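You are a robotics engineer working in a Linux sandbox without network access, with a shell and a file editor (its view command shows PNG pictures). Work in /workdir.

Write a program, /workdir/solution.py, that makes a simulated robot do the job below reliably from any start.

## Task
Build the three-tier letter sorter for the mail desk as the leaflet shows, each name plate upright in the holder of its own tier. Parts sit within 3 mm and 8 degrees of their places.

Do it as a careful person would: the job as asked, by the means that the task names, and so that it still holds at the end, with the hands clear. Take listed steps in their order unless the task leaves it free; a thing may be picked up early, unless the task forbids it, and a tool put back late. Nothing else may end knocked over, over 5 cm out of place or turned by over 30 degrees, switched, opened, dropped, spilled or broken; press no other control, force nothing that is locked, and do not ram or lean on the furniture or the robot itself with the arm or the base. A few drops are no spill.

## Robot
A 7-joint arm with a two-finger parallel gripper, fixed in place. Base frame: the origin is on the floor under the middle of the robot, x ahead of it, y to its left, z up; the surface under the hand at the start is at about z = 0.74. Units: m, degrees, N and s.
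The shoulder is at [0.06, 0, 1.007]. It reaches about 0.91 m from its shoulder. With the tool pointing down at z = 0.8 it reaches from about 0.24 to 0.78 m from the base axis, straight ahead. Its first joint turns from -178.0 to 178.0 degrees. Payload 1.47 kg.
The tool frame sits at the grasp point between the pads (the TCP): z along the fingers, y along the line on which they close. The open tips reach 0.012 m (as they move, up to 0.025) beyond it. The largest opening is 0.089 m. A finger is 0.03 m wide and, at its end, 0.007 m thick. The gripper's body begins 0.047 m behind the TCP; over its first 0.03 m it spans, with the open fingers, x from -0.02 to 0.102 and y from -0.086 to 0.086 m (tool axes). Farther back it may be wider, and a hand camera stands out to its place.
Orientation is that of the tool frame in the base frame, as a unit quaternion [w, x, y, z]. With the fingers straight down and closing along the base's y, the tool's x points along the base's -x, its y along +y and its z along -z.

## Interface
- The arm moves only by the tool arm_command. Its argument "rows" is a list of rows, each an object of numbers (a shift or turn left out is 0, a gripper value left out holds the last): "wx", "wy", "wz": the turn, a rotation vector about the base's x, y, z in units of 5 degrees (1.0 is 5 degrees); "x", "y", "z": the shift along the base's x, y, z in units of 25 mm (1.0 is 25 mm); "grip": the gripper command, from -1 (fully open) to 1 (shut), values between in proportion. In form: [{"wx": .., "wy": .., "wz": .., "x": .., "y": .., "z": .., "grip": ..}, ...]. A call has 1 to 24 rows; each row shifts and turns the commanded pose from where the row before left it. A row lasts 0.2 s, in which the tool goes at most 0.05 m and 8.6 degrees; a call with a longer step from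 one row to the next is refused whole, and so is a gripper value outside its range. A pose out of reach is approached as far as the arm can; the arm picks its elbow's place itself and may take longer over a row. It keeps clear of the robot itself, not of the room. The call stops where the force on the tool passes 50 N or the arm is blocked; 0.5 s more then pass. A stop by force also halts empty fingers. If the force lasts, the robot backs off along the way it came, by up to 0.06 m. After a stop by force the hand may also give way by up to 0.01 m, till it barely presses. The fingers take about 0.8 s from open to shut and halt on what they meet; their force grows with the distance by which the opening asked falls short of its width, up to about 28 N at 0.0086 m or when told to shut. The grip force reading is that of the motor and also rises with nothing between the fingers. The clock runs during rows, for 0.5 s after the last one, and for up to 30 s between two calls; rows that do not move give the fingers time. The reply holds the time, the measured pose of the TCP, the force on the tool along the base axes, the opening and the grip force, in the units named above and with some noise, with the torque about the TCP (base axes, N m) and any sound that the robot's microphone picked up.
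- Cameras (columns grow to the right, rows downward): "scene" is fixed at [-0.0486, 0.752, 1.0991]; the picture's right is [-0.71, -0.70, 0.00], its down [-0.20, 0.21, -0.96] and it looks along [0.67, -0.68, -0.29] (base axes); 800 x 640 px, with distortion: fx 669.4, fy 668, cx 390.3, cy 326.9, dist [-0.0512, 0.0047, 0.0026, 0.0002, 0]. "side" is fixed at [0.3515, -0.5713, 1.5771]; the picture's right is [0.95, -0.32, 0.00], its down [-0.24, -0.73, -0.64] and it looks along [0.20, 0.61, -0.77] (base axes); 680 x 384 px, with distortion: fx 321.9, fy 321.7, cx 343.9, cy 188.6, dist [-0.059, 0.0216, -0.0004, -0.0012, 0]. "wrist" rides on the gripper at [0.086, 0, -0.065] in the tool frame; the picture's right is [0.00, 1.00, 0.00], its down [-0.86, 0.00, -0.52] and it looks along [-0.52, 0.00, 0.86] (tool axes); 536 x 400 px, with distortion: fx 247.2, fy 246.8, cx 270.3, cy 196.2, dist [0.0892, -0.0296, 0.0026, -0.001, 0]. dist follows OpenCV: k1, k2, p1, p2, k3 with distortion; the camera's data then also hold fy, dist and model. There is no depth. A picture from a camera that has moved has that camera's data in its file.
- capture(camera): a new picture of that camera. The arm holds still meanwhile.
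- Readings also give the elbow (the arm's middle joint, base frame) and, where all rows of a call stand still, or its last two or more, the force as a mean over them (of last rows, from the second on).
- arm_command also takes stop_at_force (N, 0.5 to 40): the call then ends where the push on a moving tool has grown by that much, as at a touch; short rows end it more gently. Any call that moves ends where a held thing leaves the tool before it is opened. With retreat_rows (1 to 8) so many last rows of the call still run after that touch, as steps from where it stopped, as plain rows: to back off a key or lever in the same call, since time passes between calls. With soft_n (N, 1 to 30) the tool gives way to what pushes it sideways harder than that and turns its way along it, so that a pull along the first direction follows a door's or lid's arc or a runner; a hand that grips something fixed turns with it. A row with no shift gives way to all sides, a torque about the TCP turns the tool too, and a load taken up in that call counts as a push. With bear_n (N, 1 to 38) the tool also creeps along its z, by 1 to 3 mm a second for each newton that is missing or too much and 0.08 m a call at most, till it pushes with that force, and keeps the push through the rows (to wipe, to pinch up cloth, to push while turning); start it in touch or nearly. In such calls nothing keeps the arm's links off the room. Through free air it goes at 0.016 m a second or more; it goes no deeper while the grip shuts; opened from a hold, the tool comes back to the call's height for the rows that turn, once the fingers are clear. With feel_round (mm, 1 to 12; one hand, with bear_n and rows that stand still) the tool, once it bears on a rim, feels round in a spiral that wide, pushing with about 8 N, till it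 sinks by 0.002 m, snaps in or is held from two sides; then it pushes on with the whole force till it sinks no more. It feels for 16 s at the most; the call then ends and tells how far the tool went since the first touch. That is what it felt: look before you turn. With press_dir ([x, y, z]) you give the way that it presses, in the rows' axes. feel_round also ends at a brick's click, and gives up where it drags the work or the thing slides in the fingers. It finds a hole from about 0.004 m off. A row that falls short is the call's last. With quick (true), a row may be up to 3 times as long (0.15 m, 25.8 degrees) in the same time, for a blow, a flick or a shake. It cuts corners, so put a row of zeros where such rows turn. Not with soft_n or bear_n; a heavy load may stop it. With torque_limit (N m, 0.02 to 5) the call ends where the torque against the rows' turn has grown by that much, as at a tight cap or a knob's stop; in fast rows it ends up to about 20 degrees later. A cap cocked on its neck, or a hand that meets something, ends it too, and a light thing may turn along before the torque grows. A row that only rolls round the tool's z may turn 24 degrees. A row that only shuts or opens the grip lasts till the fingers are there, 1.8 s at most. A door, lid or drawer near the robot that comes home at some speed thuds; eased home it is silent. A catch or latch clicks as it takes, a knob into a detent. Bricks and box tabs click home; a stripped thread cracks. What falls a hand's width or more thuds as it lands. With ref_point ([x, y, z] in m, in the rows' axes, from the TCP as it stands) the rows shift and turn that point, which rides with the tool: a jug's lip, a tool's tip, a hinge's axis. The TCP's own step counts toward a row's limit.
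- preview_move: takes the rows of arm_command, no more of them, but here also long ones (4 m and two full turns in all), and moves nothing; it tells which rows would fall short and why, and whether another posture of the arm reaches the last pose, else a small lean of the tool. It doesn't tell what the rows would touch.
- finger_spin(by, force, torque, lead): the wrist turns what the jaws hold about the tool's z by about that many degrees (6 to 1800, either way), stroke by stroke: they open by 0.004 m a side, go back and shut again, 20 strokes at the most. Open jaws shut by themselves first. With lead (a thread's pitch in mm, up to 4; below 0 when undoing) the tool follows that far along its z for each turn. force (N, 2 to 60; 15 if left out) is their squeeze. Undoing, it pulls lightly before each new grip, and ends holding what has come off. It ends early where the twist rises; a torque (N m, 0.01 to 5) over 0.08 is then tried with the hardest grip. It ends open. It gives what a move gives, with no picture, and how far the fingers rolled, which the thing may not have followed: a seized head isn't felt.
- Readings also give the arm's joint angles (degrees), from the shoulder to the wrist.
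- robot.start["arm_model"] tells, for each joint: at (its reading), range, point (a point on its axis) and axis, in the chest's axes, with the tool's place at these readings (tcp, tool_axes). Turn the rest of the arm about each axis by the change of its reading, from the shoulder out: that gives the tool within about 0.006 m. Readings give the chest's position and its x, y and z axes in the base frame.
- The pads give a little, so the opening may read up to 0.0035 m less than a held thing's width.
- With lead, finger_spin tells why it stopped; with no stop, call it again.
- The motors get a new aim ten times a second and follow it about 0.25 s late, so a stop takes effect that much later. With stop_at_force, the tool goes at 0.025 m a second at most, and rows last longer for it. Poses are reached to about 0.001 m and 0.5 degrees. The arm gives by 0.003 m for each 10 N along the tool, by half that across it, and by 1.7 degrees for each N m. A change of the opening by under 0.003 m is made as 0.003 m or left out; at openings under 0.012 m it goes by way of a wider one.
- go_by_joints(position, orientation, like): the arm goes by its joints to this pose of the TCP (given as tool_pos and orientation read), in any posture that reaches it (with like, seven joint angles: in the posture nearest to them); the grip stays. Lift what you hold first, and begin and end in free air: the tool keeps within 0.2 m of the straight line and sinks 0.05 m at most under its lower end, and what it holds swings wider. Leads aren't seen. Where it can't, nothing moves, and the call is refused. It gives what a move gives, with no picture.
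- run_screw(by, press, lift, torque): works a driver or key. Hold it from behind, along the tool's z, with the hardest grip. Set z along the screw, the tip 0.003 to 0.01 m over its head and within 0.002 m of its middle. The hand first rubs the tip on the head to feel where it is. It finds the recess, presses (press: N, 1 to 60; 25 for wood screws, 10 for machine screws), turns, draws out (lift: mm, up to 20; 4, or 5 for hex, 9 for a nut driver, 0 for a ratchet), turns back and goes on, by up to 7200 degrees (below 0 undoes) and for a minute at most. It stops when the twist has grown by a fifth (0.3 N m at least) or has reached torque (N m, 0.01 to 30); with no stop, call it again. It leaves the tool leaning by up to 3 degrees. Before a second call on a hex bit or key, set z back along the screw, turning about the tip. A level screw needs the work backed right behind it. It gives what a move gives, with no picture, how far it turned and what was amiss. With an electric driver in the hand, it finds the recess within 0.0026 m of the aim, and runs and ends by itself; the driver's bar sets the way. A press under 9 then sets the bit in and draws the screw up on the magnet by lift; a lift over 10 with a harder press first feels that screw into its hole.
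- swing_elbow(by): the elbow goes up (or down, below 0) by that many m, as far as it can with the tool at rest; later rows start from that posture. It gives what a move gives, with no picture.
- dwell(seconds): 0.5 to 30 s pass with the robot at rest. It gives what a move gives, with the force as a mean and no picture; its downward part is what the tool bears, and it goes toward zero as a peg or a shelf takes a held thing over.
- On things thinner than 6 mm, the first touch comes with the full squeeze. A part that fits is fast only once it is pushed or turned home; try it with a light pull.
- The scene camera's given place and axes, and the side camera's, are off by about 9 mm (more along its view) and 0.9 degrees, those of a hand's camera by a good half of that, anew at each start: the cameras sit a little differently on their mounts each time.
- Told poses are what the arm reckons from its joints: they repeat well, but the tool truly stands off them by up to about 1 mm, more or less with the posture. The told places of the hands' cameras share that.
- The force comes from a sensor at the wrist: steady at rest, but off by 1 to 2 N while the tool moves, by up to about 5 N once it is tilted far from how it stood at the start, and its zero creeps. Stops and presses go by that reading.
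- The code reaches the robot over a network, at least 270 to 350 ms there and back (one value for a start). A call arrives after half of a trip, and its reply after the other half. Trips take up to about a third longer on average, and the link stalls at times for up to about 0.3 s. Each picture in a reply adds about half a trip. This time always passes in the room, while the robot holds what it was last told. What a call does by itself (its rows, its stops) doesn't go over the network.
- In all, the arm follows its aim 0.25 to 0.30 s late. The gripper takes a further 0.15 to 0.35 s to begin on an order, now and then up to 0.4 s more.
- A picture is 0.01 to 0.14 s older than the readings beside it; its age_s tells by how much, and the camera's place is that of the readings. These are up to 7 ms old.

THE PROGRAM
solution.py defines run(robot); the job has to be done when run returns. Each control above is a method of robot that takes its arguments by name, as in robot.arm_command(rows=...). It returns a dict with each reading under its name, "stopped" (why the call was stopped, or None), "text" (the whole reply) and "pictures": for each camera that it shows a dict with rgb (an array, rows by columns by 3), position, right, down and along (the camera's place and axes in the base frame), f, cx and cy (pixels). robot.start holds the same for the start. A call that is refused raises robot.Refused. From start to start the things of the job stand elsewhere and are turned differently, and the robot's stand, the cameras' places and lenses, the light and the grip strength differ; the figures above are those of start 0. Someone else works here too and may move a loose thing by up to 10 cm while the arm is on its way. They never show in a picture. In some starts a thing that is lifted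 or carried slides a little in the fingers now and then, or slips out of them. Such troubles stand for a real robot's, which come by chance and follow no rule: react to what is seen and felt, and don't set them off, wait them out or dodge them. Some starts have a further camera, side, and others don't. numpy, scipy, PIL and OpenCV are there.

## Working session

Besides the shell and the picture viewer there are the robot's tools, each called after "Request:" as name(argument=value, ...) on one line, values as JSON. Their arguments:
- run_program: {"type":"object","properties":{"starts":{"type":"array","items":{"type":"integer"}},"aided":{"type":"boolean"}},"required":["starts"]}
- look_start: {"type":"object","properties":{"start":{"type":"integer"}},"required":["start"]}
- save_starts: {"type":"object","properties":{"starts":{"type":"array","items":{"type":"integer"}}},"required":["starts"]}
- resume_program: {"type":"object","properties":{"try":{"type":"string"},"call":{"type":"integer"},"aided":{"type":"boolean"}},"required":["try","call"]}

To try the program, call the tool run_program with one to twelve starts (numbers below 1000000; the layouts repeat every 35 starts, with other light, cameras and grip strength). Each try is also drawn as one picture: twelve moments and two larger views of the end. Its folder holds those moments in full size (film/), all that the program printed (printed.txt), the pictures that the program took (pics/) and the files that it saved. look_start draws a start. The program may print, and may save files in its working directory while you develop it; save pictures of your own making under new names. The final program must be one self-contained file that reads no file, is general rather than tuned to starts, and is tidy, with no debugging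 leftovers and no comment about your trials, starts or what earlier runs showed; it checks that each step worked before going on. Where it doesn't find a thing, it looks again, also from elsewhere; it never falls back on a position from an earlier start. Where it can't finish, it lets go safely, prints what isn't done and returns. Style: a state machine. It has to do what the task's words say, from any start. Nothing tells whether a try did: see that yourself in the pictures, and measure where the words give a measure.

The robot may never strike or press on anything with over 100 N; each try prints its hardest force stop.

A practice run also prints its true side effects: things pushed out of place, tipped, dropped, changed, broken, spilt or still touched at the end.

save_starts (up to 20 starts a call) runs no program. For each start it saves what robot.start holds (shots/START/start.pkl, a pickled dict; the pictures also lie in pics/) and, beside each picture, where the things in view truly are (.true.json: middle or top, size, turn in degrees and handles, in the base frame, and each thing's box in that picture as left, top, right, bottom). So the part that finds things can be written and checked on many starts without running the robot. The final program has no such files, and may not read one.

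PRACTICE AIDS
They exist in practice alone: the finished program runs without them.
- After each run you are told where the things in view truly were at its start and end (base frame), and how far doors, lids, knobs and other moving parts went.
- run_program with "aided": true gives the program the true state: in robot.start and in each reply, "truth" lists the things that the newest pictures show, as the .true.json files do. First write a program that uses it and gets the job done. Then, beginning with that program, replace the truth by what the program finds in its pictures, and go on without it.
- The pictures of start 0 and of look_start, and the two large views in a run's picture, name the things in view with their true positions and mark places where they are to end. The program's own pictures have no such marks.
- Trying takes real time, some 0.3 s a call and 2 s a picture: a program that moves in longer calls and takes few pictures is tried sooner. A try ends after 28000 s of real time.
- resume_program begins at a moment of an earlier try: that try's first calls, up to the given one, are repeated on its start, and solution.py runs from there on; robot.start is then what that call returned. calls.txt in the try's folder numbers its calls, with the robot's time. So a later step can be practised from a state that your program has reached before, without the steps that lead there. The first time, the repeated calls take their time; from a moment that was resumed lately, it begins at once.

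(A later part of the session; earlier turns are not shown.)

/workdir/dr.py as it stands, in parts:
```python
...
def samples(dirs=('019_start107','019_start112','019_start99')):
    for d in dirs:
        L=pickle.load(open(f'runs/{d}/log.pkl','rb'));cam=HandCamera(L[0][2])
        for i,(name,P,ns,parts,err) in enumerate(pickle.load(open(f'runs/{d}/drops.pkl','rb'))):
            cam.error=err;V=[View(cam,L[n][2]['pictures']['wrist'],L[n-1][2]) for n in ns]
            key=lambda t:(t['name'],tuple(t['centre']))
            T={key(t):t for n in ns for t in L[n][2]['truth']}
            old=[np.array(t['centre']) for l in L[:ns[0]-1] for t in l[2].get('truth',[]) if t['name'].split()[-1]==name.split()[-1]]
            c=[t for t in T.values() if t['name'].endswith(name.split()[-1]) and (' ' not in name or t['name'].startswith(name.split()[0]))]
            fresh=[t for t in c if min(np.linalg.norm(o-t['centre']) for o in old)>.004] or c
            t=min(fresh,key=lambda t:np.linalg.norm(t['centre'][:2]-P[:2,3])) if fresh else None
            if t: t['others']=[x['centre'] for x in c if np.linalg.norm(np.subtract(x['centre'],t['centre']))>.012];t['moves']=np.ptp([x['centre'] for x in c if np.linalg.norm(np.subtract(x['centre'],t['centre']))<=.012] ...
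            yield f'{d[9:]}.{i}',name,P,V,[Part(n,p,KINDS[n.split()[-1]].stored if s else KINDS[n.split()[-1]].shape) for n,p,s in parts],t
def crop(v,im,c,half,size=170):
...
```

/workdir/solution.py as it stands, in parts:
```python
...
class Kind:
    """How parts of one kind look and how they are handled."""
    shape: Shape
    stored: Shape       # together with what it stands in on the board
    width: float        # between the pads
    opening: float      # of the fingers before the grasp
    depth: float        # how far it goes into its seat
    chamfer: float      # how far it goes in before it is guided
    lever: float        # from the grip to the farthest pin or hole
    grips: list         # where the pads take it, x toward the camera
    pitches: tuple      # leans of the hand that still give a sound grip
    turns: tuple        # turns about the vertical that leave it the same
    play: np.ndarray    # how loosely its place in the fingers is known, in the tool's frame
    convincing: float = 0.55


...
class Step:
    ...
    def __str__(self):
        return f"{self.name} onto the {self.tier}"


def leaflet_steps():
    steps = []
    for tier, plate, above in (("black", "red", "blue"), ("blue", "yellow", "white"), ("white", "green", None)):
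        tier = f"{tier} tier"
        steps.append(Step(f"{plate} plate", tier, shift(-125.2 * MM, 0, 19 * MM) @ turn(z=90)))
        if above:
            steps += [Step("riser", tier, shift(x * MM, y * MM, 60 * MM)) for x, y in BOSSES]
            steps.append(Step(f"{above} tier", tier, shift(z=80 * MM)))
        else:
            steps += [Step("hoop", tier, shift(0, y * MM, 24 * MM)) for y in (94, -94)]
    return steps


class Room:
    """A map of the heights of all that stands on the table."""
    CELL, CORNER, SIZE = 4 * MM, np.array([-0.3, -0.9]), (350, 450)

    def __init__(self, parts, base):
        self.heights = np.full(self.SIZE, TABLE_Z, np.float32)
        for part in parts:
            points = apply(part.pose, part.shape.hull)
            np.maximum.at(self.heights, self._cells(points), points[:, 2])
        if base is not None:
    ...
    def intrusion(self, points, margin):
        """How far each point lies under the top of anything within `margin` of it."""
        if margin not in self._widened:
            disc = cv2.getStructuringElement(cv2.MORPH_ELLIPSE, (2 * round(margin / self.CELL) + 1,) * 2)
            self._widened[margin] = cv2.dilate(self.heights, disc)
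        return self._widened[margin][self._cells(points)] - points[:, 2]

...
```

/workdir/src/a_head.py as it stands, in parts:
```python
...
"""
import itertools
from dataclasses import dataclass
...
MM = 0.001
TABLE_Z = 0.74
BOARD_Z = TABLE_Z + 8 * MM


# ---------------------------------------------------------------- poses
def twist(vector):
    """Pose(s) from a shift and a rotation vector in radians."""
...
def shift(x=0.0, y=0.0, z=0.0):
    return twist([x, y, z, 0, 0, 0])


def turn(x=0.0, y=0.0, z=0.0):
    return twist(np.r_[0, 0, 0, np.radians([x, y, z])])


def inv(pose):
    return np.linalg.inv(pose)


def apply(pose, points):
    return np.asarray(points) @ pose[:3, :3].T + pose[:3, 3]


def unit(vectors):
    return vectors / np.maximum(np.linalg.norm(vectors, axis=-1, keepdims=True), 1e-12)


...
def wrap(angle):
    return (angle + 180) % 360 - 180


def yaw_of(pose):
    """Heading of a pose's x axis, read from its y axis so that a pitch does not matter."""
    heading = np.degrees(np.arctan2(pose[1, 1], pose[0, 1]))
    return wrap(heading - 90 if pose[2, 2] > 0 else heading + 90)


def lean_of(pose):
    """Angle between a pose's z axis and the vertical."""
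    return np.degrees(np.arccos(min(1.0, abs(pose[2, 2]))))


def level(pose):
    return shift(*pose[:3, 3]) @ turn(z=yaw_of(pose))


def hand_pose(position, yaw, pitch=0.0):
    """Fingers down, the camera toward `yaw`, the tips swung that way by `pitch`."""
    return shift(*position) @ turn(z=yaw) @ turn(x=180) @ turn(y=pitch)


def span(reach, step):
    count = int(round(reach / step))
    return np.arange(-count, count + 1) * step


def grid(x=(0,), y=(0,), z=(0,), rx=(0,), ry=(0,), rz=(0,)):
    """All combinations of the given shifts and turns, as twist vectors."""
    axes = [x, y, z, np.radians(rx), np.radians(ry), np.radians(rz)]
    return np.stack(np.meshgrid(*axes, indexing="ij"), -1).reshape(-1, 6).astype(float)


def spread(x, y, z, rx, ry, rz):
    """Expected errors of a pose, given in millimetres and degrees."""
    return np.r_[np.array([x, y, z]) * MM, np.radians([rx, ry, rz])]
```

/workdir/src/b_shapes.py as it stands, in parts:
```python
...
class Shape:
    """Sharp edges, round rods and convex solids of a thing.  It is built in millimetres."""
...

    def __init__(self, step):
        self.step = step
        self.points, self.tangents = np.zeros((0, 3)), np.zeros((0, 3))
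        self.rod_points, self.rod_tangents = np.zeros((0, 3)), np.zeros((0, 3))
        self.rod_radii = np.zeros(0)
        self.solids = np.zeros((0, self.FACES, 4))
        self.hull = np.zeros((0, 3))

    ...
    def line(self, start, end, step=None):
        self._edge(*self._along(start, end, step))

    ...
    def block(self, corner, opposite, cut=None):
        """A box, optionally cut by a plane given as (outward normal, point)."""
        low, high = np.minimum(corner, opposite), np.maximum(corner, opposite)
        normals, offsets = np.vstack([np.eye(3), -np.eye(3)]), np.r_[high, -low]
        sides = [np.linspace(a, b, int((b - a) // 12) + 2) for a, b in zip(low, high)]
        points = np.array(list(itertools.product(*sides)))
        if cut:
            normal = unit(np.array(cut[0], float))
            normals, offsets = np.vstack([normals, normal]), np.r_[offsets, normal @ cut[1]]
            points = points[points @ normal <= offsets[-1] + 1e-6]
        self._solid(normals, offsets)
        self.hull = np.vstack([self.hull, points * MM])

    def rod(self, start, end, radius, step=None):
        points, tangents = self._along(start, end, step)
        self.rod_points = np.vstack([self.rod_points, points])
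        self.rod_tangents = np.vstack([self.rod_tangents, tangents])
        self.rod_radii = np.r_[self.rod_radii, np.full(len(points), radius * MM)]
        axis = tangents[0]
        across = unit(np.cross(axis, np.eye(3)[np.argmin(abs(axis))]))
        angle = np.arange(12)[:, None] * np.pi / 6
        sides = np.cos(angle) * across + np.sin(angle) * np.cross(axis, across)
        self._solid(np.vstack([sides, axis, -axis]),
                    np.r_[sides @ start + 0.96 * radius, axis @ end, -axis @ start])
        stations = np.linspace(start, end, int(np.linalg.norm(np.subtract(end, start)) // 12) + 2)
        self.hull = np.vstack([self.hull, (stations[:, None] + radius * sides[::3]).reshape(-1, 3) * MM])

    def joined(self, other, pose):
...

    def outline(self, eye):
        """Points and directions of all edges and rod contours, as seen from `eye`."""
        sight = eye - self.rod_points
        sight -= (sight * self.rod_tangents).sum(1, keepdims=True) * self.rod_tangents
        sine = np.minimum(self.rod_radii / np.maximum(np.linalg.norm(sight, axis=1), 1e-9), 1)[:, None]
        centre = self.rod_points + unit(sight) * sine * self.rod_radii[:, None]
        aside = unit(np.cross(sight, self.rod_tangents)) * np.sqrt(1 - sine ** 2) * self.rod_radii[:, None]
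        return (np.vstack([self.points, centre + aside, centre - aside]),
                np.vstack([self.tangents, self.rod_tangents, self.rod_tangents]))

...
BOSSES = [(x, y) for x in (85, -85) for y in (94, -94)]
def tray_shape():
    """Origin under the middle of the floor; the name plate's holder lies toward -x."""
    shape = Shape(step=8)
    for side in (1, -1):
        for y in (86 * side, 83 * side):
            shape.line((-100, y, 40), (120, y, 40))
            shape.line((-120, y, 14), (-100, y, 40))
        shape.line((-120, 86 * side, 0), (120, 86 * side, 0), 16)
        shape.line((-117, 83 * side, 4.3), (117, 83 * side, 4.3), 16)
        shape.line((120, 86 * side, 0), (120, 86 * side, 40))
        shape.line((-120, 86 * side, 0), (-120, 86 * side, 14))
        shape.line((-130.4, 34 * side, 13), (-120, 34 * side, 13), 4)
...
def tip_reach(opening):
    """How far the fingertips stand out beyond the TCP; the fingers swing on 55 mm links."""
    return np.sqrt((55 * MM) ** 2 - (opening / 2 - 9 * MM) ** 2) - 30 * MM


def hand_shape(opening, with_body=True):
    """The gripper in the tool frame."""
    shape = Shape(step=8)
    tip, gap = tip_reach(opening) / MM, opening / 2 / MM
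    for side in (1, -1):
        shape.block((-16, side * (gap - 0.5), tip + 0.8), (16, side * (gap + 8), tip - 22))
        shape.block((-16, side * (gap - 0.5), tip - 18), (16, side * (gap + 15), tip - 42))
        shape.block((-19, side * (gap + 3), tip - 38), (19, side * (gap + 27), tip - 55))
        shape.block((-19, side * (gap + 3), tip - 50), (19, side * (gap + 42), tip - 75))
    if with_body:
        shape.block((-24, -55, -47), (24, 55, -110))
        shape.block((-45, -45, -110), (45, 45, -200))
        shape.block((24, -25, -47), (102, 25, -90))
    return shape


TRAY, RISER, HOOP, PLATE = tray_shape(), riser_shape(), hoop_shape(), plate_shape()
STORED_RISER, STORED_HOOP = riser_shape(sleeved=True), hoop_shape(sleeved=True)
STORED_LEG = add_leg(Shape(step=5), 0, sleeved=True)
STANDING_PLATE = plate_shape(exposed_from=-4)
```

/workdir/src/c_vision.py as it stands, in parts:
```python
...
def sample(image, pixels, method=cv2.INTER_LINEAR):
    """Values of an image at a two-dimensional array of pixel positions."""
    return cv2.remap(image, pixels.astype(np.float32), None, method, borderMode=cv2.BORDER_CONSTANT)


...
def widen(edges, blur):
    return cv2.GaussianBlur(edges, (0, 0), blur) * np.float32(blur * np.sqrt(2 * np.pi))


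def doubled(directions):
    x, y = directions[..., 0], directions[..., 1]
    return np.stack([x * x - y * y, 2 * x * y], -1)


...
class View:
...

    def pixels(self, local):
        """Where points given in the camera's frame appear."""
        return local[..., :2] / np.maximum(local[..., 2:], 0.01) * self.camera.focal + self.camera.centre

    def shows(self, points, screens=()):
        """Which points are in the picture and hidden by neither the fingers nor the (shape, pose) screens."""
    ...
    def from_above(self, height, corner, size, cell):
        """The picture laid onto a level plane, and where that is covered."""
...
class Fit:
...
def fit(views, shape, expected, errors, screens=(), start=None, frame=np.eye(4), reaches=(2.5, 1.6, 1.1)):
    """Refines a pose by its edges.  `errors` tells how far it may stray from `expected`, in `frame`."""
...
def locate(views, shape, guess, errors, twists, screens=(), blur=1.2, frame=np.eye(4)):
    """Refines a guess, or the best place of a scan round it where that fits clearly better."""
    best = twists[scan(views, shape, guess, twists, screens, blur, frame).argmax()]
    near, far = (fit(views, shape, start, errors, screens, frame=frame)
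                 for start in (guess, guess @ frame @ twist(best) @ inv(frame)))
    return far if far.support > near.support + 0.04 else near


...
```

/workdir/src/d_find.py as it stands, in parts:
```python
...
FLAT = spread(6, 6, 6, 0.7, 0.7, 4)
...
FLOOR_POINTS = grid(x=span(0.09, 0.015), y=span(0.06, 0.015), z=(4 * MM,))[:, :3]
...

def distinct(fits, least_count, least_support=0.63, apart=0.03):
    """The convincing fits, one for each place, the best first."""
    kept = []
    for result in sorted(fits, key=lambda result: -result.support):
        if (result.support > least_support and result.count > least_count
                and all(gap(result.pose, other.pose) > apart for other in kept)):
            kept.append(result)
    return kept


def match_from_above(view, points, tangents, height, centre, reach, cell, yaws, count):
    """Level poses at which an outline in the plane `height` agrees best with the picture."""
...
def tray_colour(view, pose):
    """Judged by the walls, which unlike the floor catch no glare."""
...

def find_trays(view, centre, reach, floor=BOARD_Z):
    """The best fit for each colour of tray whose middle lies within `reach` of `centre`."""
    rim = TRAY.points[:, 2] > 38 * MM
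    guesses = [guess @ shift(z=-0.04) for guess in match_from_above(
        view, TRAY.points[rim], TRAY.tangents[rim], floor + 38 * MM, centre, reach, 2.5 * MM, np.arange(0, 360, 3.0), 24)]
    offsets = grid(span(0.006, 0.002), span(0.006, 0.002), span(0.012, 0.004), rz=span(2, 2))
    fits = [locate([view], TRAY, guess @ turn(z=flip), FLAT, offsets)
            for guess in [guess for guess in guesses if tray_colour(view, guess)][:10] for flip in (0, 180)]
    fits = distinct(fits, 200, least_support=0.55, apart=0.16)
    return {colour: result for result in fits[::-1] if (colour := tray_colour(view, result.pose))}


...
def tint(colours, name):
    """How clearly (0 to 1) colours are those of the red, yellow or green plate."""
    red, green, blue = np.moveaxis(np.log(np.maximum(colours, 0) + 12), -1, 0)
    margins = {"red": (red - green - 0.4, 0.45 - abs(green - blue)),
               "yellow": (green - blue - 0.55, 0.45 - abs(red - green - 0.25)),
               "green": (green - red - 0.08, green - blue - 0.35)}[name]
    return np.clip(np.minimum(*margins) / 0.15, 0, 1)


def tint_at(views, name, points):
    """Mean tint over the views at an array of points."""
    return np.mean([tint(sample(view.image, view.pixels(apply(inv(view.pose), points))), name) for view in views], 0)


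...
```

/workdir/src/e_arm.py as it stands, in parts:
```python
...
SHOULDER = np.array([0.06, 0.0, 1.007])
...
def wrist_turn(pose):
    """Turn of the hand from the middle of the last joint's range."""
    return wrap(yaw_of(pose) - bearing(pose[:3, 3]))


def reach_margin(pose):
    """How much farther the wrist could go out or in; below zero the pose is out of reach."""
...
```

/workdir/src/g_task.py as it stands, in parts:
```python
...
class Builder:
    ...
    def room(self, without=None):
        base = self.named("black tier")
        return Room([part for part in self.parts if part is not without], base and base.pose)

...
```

```bash
cd /workdir; cp -r src src_v1; python - <<'E'
def sub(f,a,b):
    s=open(f).read();assert a in s,(f,a);open(f,'w').write(s.replace(a,b,1))
a='src/a_head.py';b='src/b_shapes.py';c='src/c_vision.py';d='src/d_find.py';e='src/e_arm.py'
sub(a,'import itertools','import copy\nimport itertools')
sub(a,'BOARD_Z = TABLE_Z + 8 * MM\n','BOARD_Z = TABLE_Z + 8 * MM\nUP = np.array([0.0, 0.0, 1.0])\n')
sub(a,'''def level(pose):
    return shift(*pose[:3, 3]) @ turn(z=yaw_of(pose))
''','''def is_upright(pose):
    return pose[2, 2] > 0.9


def level(pose):
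    return shift(*pose[:3, 3]) @ turn(z=yaw_of(pose))


def plumb(pose):
    """The pose made exactly level if it is nearly so."""
    return level(pose) if is_upright(pose) and lean_of(pose) < 3 else pose


def frame_at(origin, y, z):
    """The frame with that y axis whose z axis lies nearest to `z`."""
    pose, x = shift(*origin), unit(np.cross(y, z))
    pose[:3, :3] = np.c_[x, unit(y), np.cross(x, unit(y))]
    return pose


def heading(vector):
    return np.degrees(np.arctan2(vector[1], vector[0]))
''')
sub(a,'''    heading = np.degrees(np.arctan2(pose[1, 1], pose[0, 1]))
    return wrap(heading - 90 if pose[2, 2] > 0 else heading + 90)''','''    return wrap(heading(pose[:3, 1]) + (-90 if pose[2, 2] > 0 else 90))''')
sub(a,'''def yaw_of(pose):''','''def heading(vector):
    return np.degrees(np.arctan2(vector[1], vector[0]))


def yaw_of(pose):''')
s=open(a).read();i=s.rindex('def heading(vector)');j=s.index('def hand_pose');open(a,'w').write(s[:i]+s[j:])
# shapes
sub(b,'''    def __init__(self, step):
        self.step = step
''','''    def __init__(self, step, grain=3):
        self.step, self.grain = step, grain
''')
sub(b,'''        sides = [np.linspace(a, b, int((b - a) // 12) + 2) for a, b in zip(low, high)]
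        points = np.array(list(itertools.product(*sides)))
''','''        points = grid(*(np.linspace(a, b, int((b - a) // self.grain) + 2) for a, b in zip(low, high)))[:, :3]
''')
sub(b,'''        stations = np.linspace(start, end, int(np.linalg.norm(np.subtract(end, start)) // 12) + 2)
        self.hull = np.vstack([self.hull, (stations[:, None] + radius * sides[::3]).reshape(-1, 3) * MM])
''','''        stations = np.linspace(start, end, int(np.linalg.norm(np.subtract(end, start)) // self.grain) + 2)
        rings = np.vstack([radius * sides, radius / 2 * sides[::2]])
        self.hull = np.vstack([self.hull, (stations[:, None] + rings).reshape(-1, 3) * MM])
''')
sub(b,'''    def outline(self, eye):''','''    def gleaming(self):
        """How it looks when it lies down: polished rods mirror the ground but for a bright band."""
        shape = copy.copy(self)
        shape.rod_radii = 0.72 * self.rod_radii
        shape.solids = self.solids[:0]
        return shape

    def sketch(self, count):
        """A few edge points, their directions and their offsets from the rods' axes, for rough matching."""
        rows = np.vstack([np.c_[self.points, self.tangents, np.zeros(len(self.points))]]
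                         + [np.c_[self.rod_points, self.rod_tangents, side * self.rod_radii] for side in (1, -1)])
        rows = rows[np.linspace(0, len(rows) - 1, count).astype(int)].astype(np.float32)
        return rows[:, :3], rows[:, 3:6], rows[:, 6:]

    def outline(self, eye):''')
sub(b,'''    shape = Shape(step=8)
    tip, gap =''','''    shape = Shape(step=8, grain=12)
    tip, gap =''')
sub(b,'''        shape.block((24, -25, -47), (102, 25, -90))
    return shape
''','''        shape.block((24, -25, -47), (102, 25, -90))
    return shape


def fingertips(opening):
    """Points all over the ends of the fingers, in the tool frame."""
    inner = opening / 2
    return grid(span(15 * MM, 3 * MM), np.outer((1, -1), inner + np.array([0, 3.5, 7]) * MM).ravel(),
                (tip_reach(opening),))[:, :3]
''')
s=open(b).read().replace('tip, gap = ','tip, inner = ').replace('(gap ','(inner ');open(b,'w').write(s)
sub(c,'''    def pixels(self, local):''','''    def strange_edges(self, known):
        """The thin edges that none of the known (shape, pose) things accounts for."""
        edges = self.edges(0)
        expected = np.zeros_like(edges)
        for shape, pose in known:
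            points, normals = self.outline(shape, pose)
            for pixel, normal in zip(self.pixels(apply(inv(self.pose) @ pose, points)), normals):
                ends = np.int32(pixel + 0.5 + np.outer((1, -1), normal[::-1] * (-1, 1)) * shape.step).tolist()
                cv2.line(expected, *ends, doubled(normal).tolist(), 3)
        return edges * ((edges * expected).sum(2) < 0.7 * np.linalg.norm(edges, axis=2))[..., None]

    def pixels(self, local):''')
sub(d,'''    guesses = [guess @ shift(z=-0.04) for guess in match_from_above(
        view, TRAY.points[rim], TRAY.tangents[rim], floor + 38 * MM, centre, reach, 2.5 * MM, np.arange(0, 360, 3.0), 24)]
''','''    guesses = []
    for height in (TABLE_Z + 0.028, TABLE_Z + 0.05):
        places = match_from_above(view, TRAY.points[rim], TRAY.tangents[rim], height, centre, reach,
                                  2.5 * MM, np.arange(0, 360, 3.0), 24)
        guesses += [guess for guess in (place @ shift(z=-0.04) for place in places) if tray_colour(view, guess)][:8]
''')
sub(d,'''    fits = [locate([view], TRAY, guess @ turn(z=flip), FLAT, offsets)
            for guess in [guess for guess in guesses if tray_colour(view, guess)][:10] for flip in (0, 180)]
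''','''    fits = [locate([view], TRAY, guess @ turn(z=flip), FLAT, offsets) for guess in guesses for flip in (0, 180)]
''')
sub(d,'def find_trays(view, centre, reach, floor=BOARD_Z)','def find_trays(view, centre, reach)')
sub(d,'''are those of the red, yellow or green plate."""''','''are those of steel, of wood or of the red, yellow or green plate."""''')
sub(d,'''               "green": (green - red - 0.08, green - blue - 0.35)}[name]''','''               "green": (green - red - 0.08, green - blue - 0.35),
               "wood": (red - blue - 0.28, 0.4 - abs(red - green - 0.1)),
               "steel": (0.33 - abs(red - blue), 0.2 - abs(green - (red + blue) / 2))}[name]''')
E
cat > src/f_kit.py <<'E'
# ---------------------------------------------------------------- the kit and the leaflet

@dataclass(eq=False)
class Kind:
    """How parts of one kind look and how they are handled."""
    shape: Shape
    stored: Shape       # together with what it stands in on the board
    fallen: Shape
    face: np.ndarray    # points that show its colour
    width: float        # between the pads
    opening: float      # of the fingers before the grasp
    depth: float        # how far it goes into its seat
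    chamfer: float      # how far it goes in before it is guided
    lever: float        # from the grip to the farthest pin or hole
    grips: list         # where the pads take it when it is upright, x toward the camera
    pitches: tuple      # leans of the hand that still give a sound grip
    pinches: list       # (middle, closing axis, width) in millimetres, for when it has fallen over
    righting: tuple     # how far up its z axis it is pinched to stand it up again
    symmetries: list
    tumble: tuple       # after a fall: its usual turn about x, and the scatter of its turns about x, y and z
    play: np.ndarray    # how loosely its place in the fingers is known, in the tool's frame
    convincing: float   # the least support of a fit that shows it to be there


X, Y, Z = np.eye(3)
HALF_TURNS = [turn(z=yaw) for yaw in (0, 180)]
ALL_ROUND = [turn(z=yaw) for yaw in range(0, 360, 30)]

PLATES = Kind(
    PLATE, STANDING_PLATE, PLATE, face=grid(x=span(0.024, 0.012), z=(-0.003, 0.012))[:, :3],
    width=3 * MM, opening=20 * MM, depth=9 * MM, chamfer=2 * MM, lever=0.03,
    grips=[shift(z=13 * MM) @ yaw for yaw in HALF_TURNS], pitches=(0, 10, -10),
    pinches=([((0, 0, z), X, 60) for z in (0, 9, -9)] + [((x, 0, 0), Z, 30) for x in (0, 20, -20)]
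             + [((x, 0, z), Y, 3) for x in (0, 22, -22) for z in (8, -8)]),
    righting=(9,), symmetries=HALF_TURNS, tumble=(90, 45, 35, 180),
    play=spread(0.2, 0.4, 0.2, 0.1, 0.2, 0.05), convincing=0.5)
RISERS = Kind(
    RISER, STORED_RISER, RISER.gleaming(), face=grid(z=span(0.028, 0.014))[:, :3],
    width=15 * MM, opening=35 * MM, depth=16 * MM, chamfer=4 * MM, lever=0.04,
    grips=[shift(z=6 * MM) @ yaw for yaw in ALL_ROUND], pitches=(0, 10, 20, 30),
    pinches=[((0, 0, z), X, 15) for z in (0, 10, -10)] + [((0, 0, 0), Z, 72)],
    righting=(6, -6), symmetries=[yaw @ turn(x=flip) for yaw in ALL_ROUND for flip in (0, 180)],
    tumble=(90, 30, 0, 180), play=spread(0.5, 0.6, 0.5, 0.2, 0.5, 0.01), convincing=0.45)
HOOPS = Kind(
    HOOP, STORED_HOOP, HOOP.gleaming(), face=grid(x=span(0.06, 0.03), z=(0.059,))[:, :3],
    width=8 * MM, opening=30 * MM, depth=16 * MM, chamfer=4 * MM, lever=0.09,
    grips=[shift(z=57 * MM) @ yaw for yaw in HALF_TURNS], pitches=(0, 10, -10),
    pinches=[((x, 0, 59), None, 8) for x in (0, 15, -15, 30, -30)],
    righting=(), symmetries=HALF_TURNS, tumble=(75, 40, 8, 25),
    play=spread(0.5, 0.6, 0.5, 2, 0.5, 0.3), convincing=0.45)
TIERS = Kind(
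    TRAY, TRAY, TRAY, face=FLOOR_POINTS,
    width=3 * MM, opening=26 * MM, depth=16 * MM, chamfer=4 * MM, lever=0.12,
    grips=[shift(y=y * MM, z=21 * MM) @ yaw for y in (84.5, -84.5) for yaw in HALF_TURNS], pitches=(0, 10, -10),
    pinches=[], righting=(), symmetries=[np.eye(4)], tumble=(0, 14, 10, 12),
    play=spread(1, 0.6, 1, 3, 2, 0.5), convincing=0.4)
KINDS = {"plate": PLATES, "riser": RISERS, "hoop": HOOPS, "tier": TIERS}


@dataclass(eq=False)
class Part:
    name: str
    pose: np.ndarray
    shape: Shape        # as it looks where it is; a tier's includes the small parts put into it
    home: np.ndarray    # where the kit had it
    placed: bool = False

    @property
    def kind(self):
        return KINDS[self.name.split()[-1]]

    @property
    def colour(self):
        return self.name.split()[0] if " " in self.name else "steel"

    @property
    def hull(self):
        return apply(self.pose, self.shape.hull)


@dataclass(eq=False)
class Step:
    name: str           # of the part to put in
    tier: str           # that takes it
    seat: np.ndarray    # in that tier's frame
    done: bool = False

    def __str__(self):
        return f"{self.name} onto the {self.tier}"


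def leaflet_steps():
    steps = []
    for tier, plate, above in (("black", "red", "blue"), ("blue", "yellow", "white"), ("white", "green", None)):
        tier = f"{tier} tier"
        steps.append(Step(f"{plate} plate", tier, shift(-125.2 * MM, 0, 19 * MM) @ turn(z=90)))
        if above:
            steps += [Step("riser", tier, shift(x * MM, y * MM, 60 * MM)) for x, y in BOSSES]
            steps.append(Step(f"{above} tier", tier, shift(z=80 * MM)))
        else:
            steps += [Step("hoop", tier, shift(0, y * MM, 24 * MM)) for y in (94, -94)]
    return steps


# ---------------------------------------------------------------- the room

class Room:
    """A map of the heights of all that stands on the table."""
    CELL, CORNER, SIZE = 2 * MM, np.array([0.0, -0.75]), (500, 825)

    def __init__(self, heights=None):
        self.heights = np.full(self.SIZE, TABLE_Z, np.float32) if heights is None else heights
        self._widened = {0: self.heights}

    def _cells(self, points):
        return tuple(np.clip((points[:, :2] - self.CORNER) // self.CELL, 0, np.array(self.SIZE) - 1).astype(int).T)

    def plus(self, *clouds):
        heights = self.heights.copy()
        for points in clouds:
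            np.maximum.at(heights, self._cells(points), points[:, 2].astype(np.float32))
        return Room(heights)

    def plus_leaflet(self, back, middle):
        """The leaflet leans back from the line x = `back`, behind the kit."""
        x, y = (np.indices(self.SIZE) + 0.5) * self.CELL + self.CORNER[:, None, None]
        slope = TABLE_Z + np.clip(2.2 * (x - back), 0, 0.25) * (abs(y - middle) < 0.28)
        return Room(np.maximum(self.heights, slope.astype(np.float32)))

    def plus_boards(self, view):
        image, valid = view.from_above(BOARD_Z, self.CORNER + self.CELL / 2, self.SIZE, self.CELL)
        wood = cv2.erode(tint(image, "wood") * valid, np.ones((3, 3))).T > 0.5
        return Room(np.maximum(self.heights, np.float32(BOARD_Z) * wood))

    def intrusion(self, points, margin):
        """How far each point lies under the top of anything within `margin` of it."""
        if margin not in self._widened:
            disc = cv2.getStructuringElement(cv2.MORPH_ELLIPSE, (2 * round(margin / self.CELL) + 1,) * 2)
            self._widened[margin] = cv2.dilate(self.heights, disc)
        return self._widened[margin][self._cells(points)] - points[:, 2]

    def strain(self, pose, opening):
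        """How ill a tool pose suits the arm and the room; at some hundreds it cannot be used."""
        points = apply(pose, hand_shape(round(opening, 3)).hull)
        crowding = sum(weight * np.maximum(self.intrusion(points, margin), 0).sum()
                       for margin, weight in ((8 * MM, 300), (20 * MM, 10), (40 * MM, 1)))
        crowding += 3000 * np.maximum(self.intrusion(apply(pose, fingertips(opening)), 2 * MM) - 2 * MM, 0).sum()
        reach = min(reach_margin(pose), reach_margin(shift(z=0.06) @ pose))
        winding = abs(wrist_turn(pose))
        stretching = max(0, pose[:2, 2] @ unit(pose[:2, 3] - SHOULDER[:2]) - 0.5)
        return (crowding + (max(0, 0.03 - reach) / 0.003) ** 2 + 60 * stretching
                + winding / 90 + (max(0, winding - 135) / 3) ** 2)


# ---------------------------------------------------------------- finding a part that may lie anyhow

def agreement(views, edge_maps, part, poses):
    """How well edges and colours agree with a part at each of many poses; rough, and blind to what hides what."""
    points, tangents, offsets = part.kind.fallen.sketch(60)
    face, scores = part.kind.face.astype(np.float32), []
    for chunk in np.array_split(poses.astype(np.float32), len(poses) // 4000 + 1):
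        total = 0
        for view, edges in zip(views, edge_maps):
            to_camera = inv(view.pose).astype(np.float32) @ chunk
            axes, origin = to_camera[:, :3, :3].transpose(0, 2, 1), to_camera[:, None, :3, 3]
            local, along = points @ axes + origin, tangents @ axes
            normals = unit(along[..., 1::-1] * local[..., 2:] - local[..., 1::-1] * along[..., 2:]) * np.float32([-1, 1])
            local[..., :2] += normals * offsets
            total += np.clip((sample(edges, view.pixels(local)) * doubled(normals)).sum(2), -0.7, 0.7).mean(1)
            if part.kind is not TIERS:
                colours = sample(view.image, view.pixels(face @ axes + origin))
                total += (1 if part.kind is PLATES else 0.1) * tint(colours, part.colour).mean(1)
        scores.append(total / len(views))
    return np.concatenate(scores)


def scattered_poses(part, centre, scatter, room, random):
    """Poses in which a part may have come to rest; a fifth of them stand as it last did."""
    count, kind = 200000, part.kind
    askew = random.random(count) < 0.6
    angles = random.normal(0, kind.tumble[1:], (count, 3)) * np.c_[askew, askew, np.ones(count)]
    angles += (kind.tumble[0], 0, yaw_of(part.pose))
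    angles[:, 2] += 180 * random.integers(0, min(2, len(kind.symmetries)), count)
    poses = np.tile(part.pose, (count, 1, 1))
    poses[:, :2, 3] = centre[:2] + random.normal(0, scatter, (count, 2)) * random.uniform(0.3, 1, (count, 1))
    fallen, pushed = poses[count // 5:], poses[:count // 5]
    pushed[:, :3, :3] = Rotation.from_euler("z", random.normal(0, 10, (len(pushed), 1)), True).as_matrix() @ part.pose[:3, :3]
    fallen[:, :3, :3] = Rotation.from_euler("xyz", angles[count // 5:], True).as_matrix()
    fallen[:, :2, 3] -= fallen[:, :2, :3] @ kind.shape.hull.mean(0)
    ground = np.where(random.random(len(fallen)) < 0.5, fallen[:, 2, 3] + room.intrusion(fallen[:, :3, 3], 4 * MM),
                      random.uniform(TABLE_Z, BOARD_Z + 6 * MM, len(fallen)))
    underside = (fallen[:, 2, :3] @ kind.shape.hull[::len(kind.shape.hull) // 60].T).min(1)
    fallen[:, 2, 3] = ground - underside + askew[count // 5:] * random.exponential(5 * MM, len(fallen))
    return poses


def likely_poses(views, part, centre, scatter, room, known):
    """Tries many poses at random and improves the best of them in ever finer steps."""
    random = np.random.default_rng(0)
    strange = [view.strange_edges(known) for view in views]
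    poses = scattered_poses(part, centre, scatter, room, random)
    scores = agreement(views, [widen(edges, 3) for edges in strange], part, poses)
    hull = part.kind.shape.hull
    middle, levers = hull.mean(0), 1.5 * np.sqrt(hull.var(0).sum() - hull.var(0) + 0.01 ** 2)
    for keep, tries, step, blur in ((2000, 20, 4, 3), (800, 30, 3, 2), (250, 40, 2, 2), (80, 60, 1.3, 1.2), (60, 60, 0.8, 1.2)):
        twists = random.normal(0, step * MM, (keep * tries, 6)) / np.r_[1, 1, 1, levers]
        twists[::tries] = 0
        poses = np.repeat(poses[np.argsort(-scores)[:keep]], tries, 0) @ shift(*middle) @ twist(twists) @ shift(*-middle)
        scores = agreement(views, [widen(edges, blur) for edges in strange], part, poses)
        best = np.arange(keep) * tries + scores.reshape(keep, tries).argmax(1)
        poses, scores = poses[best], scores[best]
    return [result.pose for result in distinct([Fit(*pair, 1) for pair in zip(poses, scores)], 0, 0, 6 * MM)[:8]]


def has_colour(views, part, pose):
    if part.kind is TIERS:
        return any(tray_colour(view, pose) == part.colour for view in views)
    return tint_at(views, part.colour, apply(pose, part.kind.face)[None]).mean() > 0.35


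def lettering_is_up(views, pose, screens):
    """The lettering runs nearer to a plate's top edge than to its bottom edge."""
    face = grid(x=span(0.02, 0.001), z=span(0.011, 0.001))[:, :3]
    moment = 0
    for view in views:
        points = apply(pose, face)
        strokes = abs(np.diff(view.colours(points).mean(1).reshape(41, -1), axis=0))
        shown = view.shows(points, screens).reshape(41, -1)
        facing = abs(unit(view.pose[:3, 3] - pose[:3, 3]) @ pose[:3, 1])
        moment += facing * ((strokes * (shown[1:] & shown[:-1])) @ span(0.011, 0.001)).sum()
    return moment > 0


def find_loose(views, part, centre, scatter, room, others, seats):
    """The pose of a part near `centre` or in one of the `seats`, or None."""
    kind, known = part.kind, [(other.shape, other.pose) for other in others]
    screens = [(other.shape, other.pose) for other in others if other.kind is TIERS]
    fits = [fit(views, kind.shape if is_upright(pose) else kind.fallen, pose, spread(3, 3, 3, 5, 5, 5), screens)
            for pose in likely_poses(views, part, centre, scatter, room, known)]
    fits += [locate(views, kind.shape, seat, spread(1, 1, 3, 3, 3, 1), grid(z=np.arange(17) * MM), screens) for seat in seats]
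    fits = [result for result in fits if has_colour(views, part, result.pose) or any(gap(result.pose, seat) < 0.017 for seat in seats) and kind is RISERS]
    fits = [result for result in fits if all(gap(result.pose, other.pose) > 0.012 for other in others if other.kind is kind)]
    fits = distinct(fits, 100, kind.convincing + 0.05)
    if not fits:
        return None
    pose = fits[0].pose
    if kind is PLATES and not lettering_is_up(views, pose, screens):
        pose = pose @ turn(y=180)
    if kind is RISERS:
        axis = pose[:3, 2] * np.sign(pose[2, 2])
        pose = frame_at(pose[:3, 3], np.cross(axis, np.cross(UP + 1e-6 * X, axis)), axis)
    return pose


E
python - <<'E'
s=open('/workdir/src/b_shapes.py').read().replace('def hand_shape(','@functools.lru_cache(maxsize=None)\ndef hand_shape(');open('/workdir/src/b_shapes.py','w').write(s)
s=open('/workdir/src/a_head.py').read().replace('import itertools','import functools\nimport itertools');open('/workdir/src/a_head.py','w').write(s)
s=open('/workdir/dr.py').read().replace("else KINDS[n.split()[-1]].shape)","else KINDS[n.split()[-1]].shape,p)");open('/workdir/dr.py','w').write(s)
E
cat > hunt.py <<'E'
from dr import *
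import time
G=find_loose.__globals__;_d=distinct;LAST=[]
def dd(fits,least,*a,**k):
    if least==100: LAST[:]=sorted(fits,key=lambda r:-r.support)
    return _d(fits,least,*a,**k)
G['distinct']=dd
for tag,name,P,V,parts,t in samples():
    k=name.split()[-1]
    if len(sys.argv)>1 and k not in sys.argv[1:]: continue
    t0=time.time();part=Part(name,P,KINDS[k].shape,P);others=parts+[Part(name,shift(*c),Shape(4),P) for c in t['others'] if k=='riser']
    black=next(p for p in parts if p.name=='black tier')
    pose=find_loose(V,part,P[:3,3],.08 if k=='riser' else .04,Room().plus(*(p.hull for p in parts)),others,[black.pose@shift(x*MM,y*MM,.06) for x,y in BOSSES] if k=='riser' else [])
    if pose is None: print(tag,name,'none',[(round(r.support,2),r.count) for r in LAST[:2]]);continue
    c=apply(pose,{'hoop':(0,0,.0315),'tier':(-.005,0,.02)}.get(k,(0,0,0)));o=[x for x in LAST if gap(x.pose,pose)>.02]
    print(tag,k,f"{time.time()-t0:.0f}s",((c-t['centre'])*1e3).round(),f"tilt {np.degrees(np.arccos(pose[2,2])):.0f}/{t['tilt']} s {LAST[0].support:.2f} n {LAST[0].count}",f"| {o[0].support:.2f}" if o else '')
    if k=='plate':
        v=V[1];ims=G.setdefault('IMS',[]);pts=apply(pose@turn(z=180*(pose[:3,1]@(v.pose-pose)[:3,3]>0)),grid(x=span(.03,.0005),z=-span(.015,.0005))[:,:3])
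        ims.append(np.ascontiguousarray(v.colours(pts).reshape(121,61,3).transpose(1,0,2)[...,::-1].clip(0,255).astype(np.uint8)))
if 'IMS' in G: cv2.imwrite('v/a.png',np.hstack(G['IMS']))
E
python hunt.py
```

```text
107.0 plate 7s [-1. -1. -0.] tilt 41/41 s 0.74 n 242 | 0.49
107.1 riser none [(np.float64(0.67), 32), (np.float64(0.39), 408)]
107.2 plate 7s [-0. -1.  0.] tilt 105/106 s 0.82 n 264 
107.3 riser none [(np.float64(0.43), 202), (np.float64(0.42), 225)]
107.4 hoop 7s [ 1. -0.  1.] tilt 44/46 s 0.61 n 443 | 0.44
107.5 riser 7s [-171.   28.    4.] tilt 89/90 s 0.70 n 11 | 0.70
107.6 plate 7s [-0.  0. -1.] tilt 89/90 s 0.83 n 164 
107.7 riser none [(np.float64(0.92), 5), (np.float64(0.49), 211)]
107.8 hoop 7s [-0.  0.  1.] tilt 86/87 s 0.62 n 450 | 0.50
107.9 tier 7s [ 0. -1.  0.] tilt 0/0 s 0.75 n 1268 
112.0 plate 7s [-5. -2.  4.] tilt 93/90 s 0.60 n 265 | 0.54
112.1 riser none [(np.float64(0.65), 20), (np.float64(0.48), 262)]
112.2 riser none [(np.float64(0.63), 5), (np.float64(0.5), 261)]
112.3 plate 7s [-0. -1.  1.] tilt 88/90 s 0.86 n 251 
112.4 riser 7s [82. 53.  5.] tilt 36/90 s 0.78 n 28 | 0.78
112.5 hoop 7s [-1. -0.  1.] tilt 50/52 s 0.67 n 453 
112.6 riser 7s [ 99.  -9. -15.] tilt 82/67 s 0.51 n 23 | 0.51
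112.7 plate 7s [ 0.  0. -1.] tilt 94/93 s 0.85 n 254 
112.8 riser 7s [-0. -0.  0.] tilt 0/0 s 0.91 n 10 | 0.91
112.9 tier 7s [-0. -0.  0.] tilt 16/16 s 0.80 n 1146 
99.0 plate 7s [ 0. -0. -0.] tilt 15/15 s 0.83 n 269 
99.1 riser none [(np.float64(0.5), 79), (np.float64(0.48), 150)]
99.2 riser 7s [151. -82.   6.] tilt 68/90 s 0.69 n 12 | 0.69
99.3 plate 7s [0. 1. 0.] tilt 93/90 s 0.78 n 262 
99.4 riser none [(np.float64(0.58), 92), (np.float64(0.48), 84)]
99.5 hoop 7s [ 0. -0.  1.] tilt 61/61 s 0.64 n 456 | 0.50
99.6 riser none [(np.float64(0.5), 47), (np.float64(0.42), 11)]
99.7 plate 7s [ 0. -0.  0.] tilt 87/90 s 0.85 n 241 
99.8 riser none [(np.float64(0.59), 50), (np.float64(0.49), 408)]
99.9 hoop 7s [ 0.  0. -1.] tilt 38/41 s 0.61 n 455 
99.10 tier 7s [ 0. -0.  0.] tilt 10/10 s 0.78 n 1231 
```

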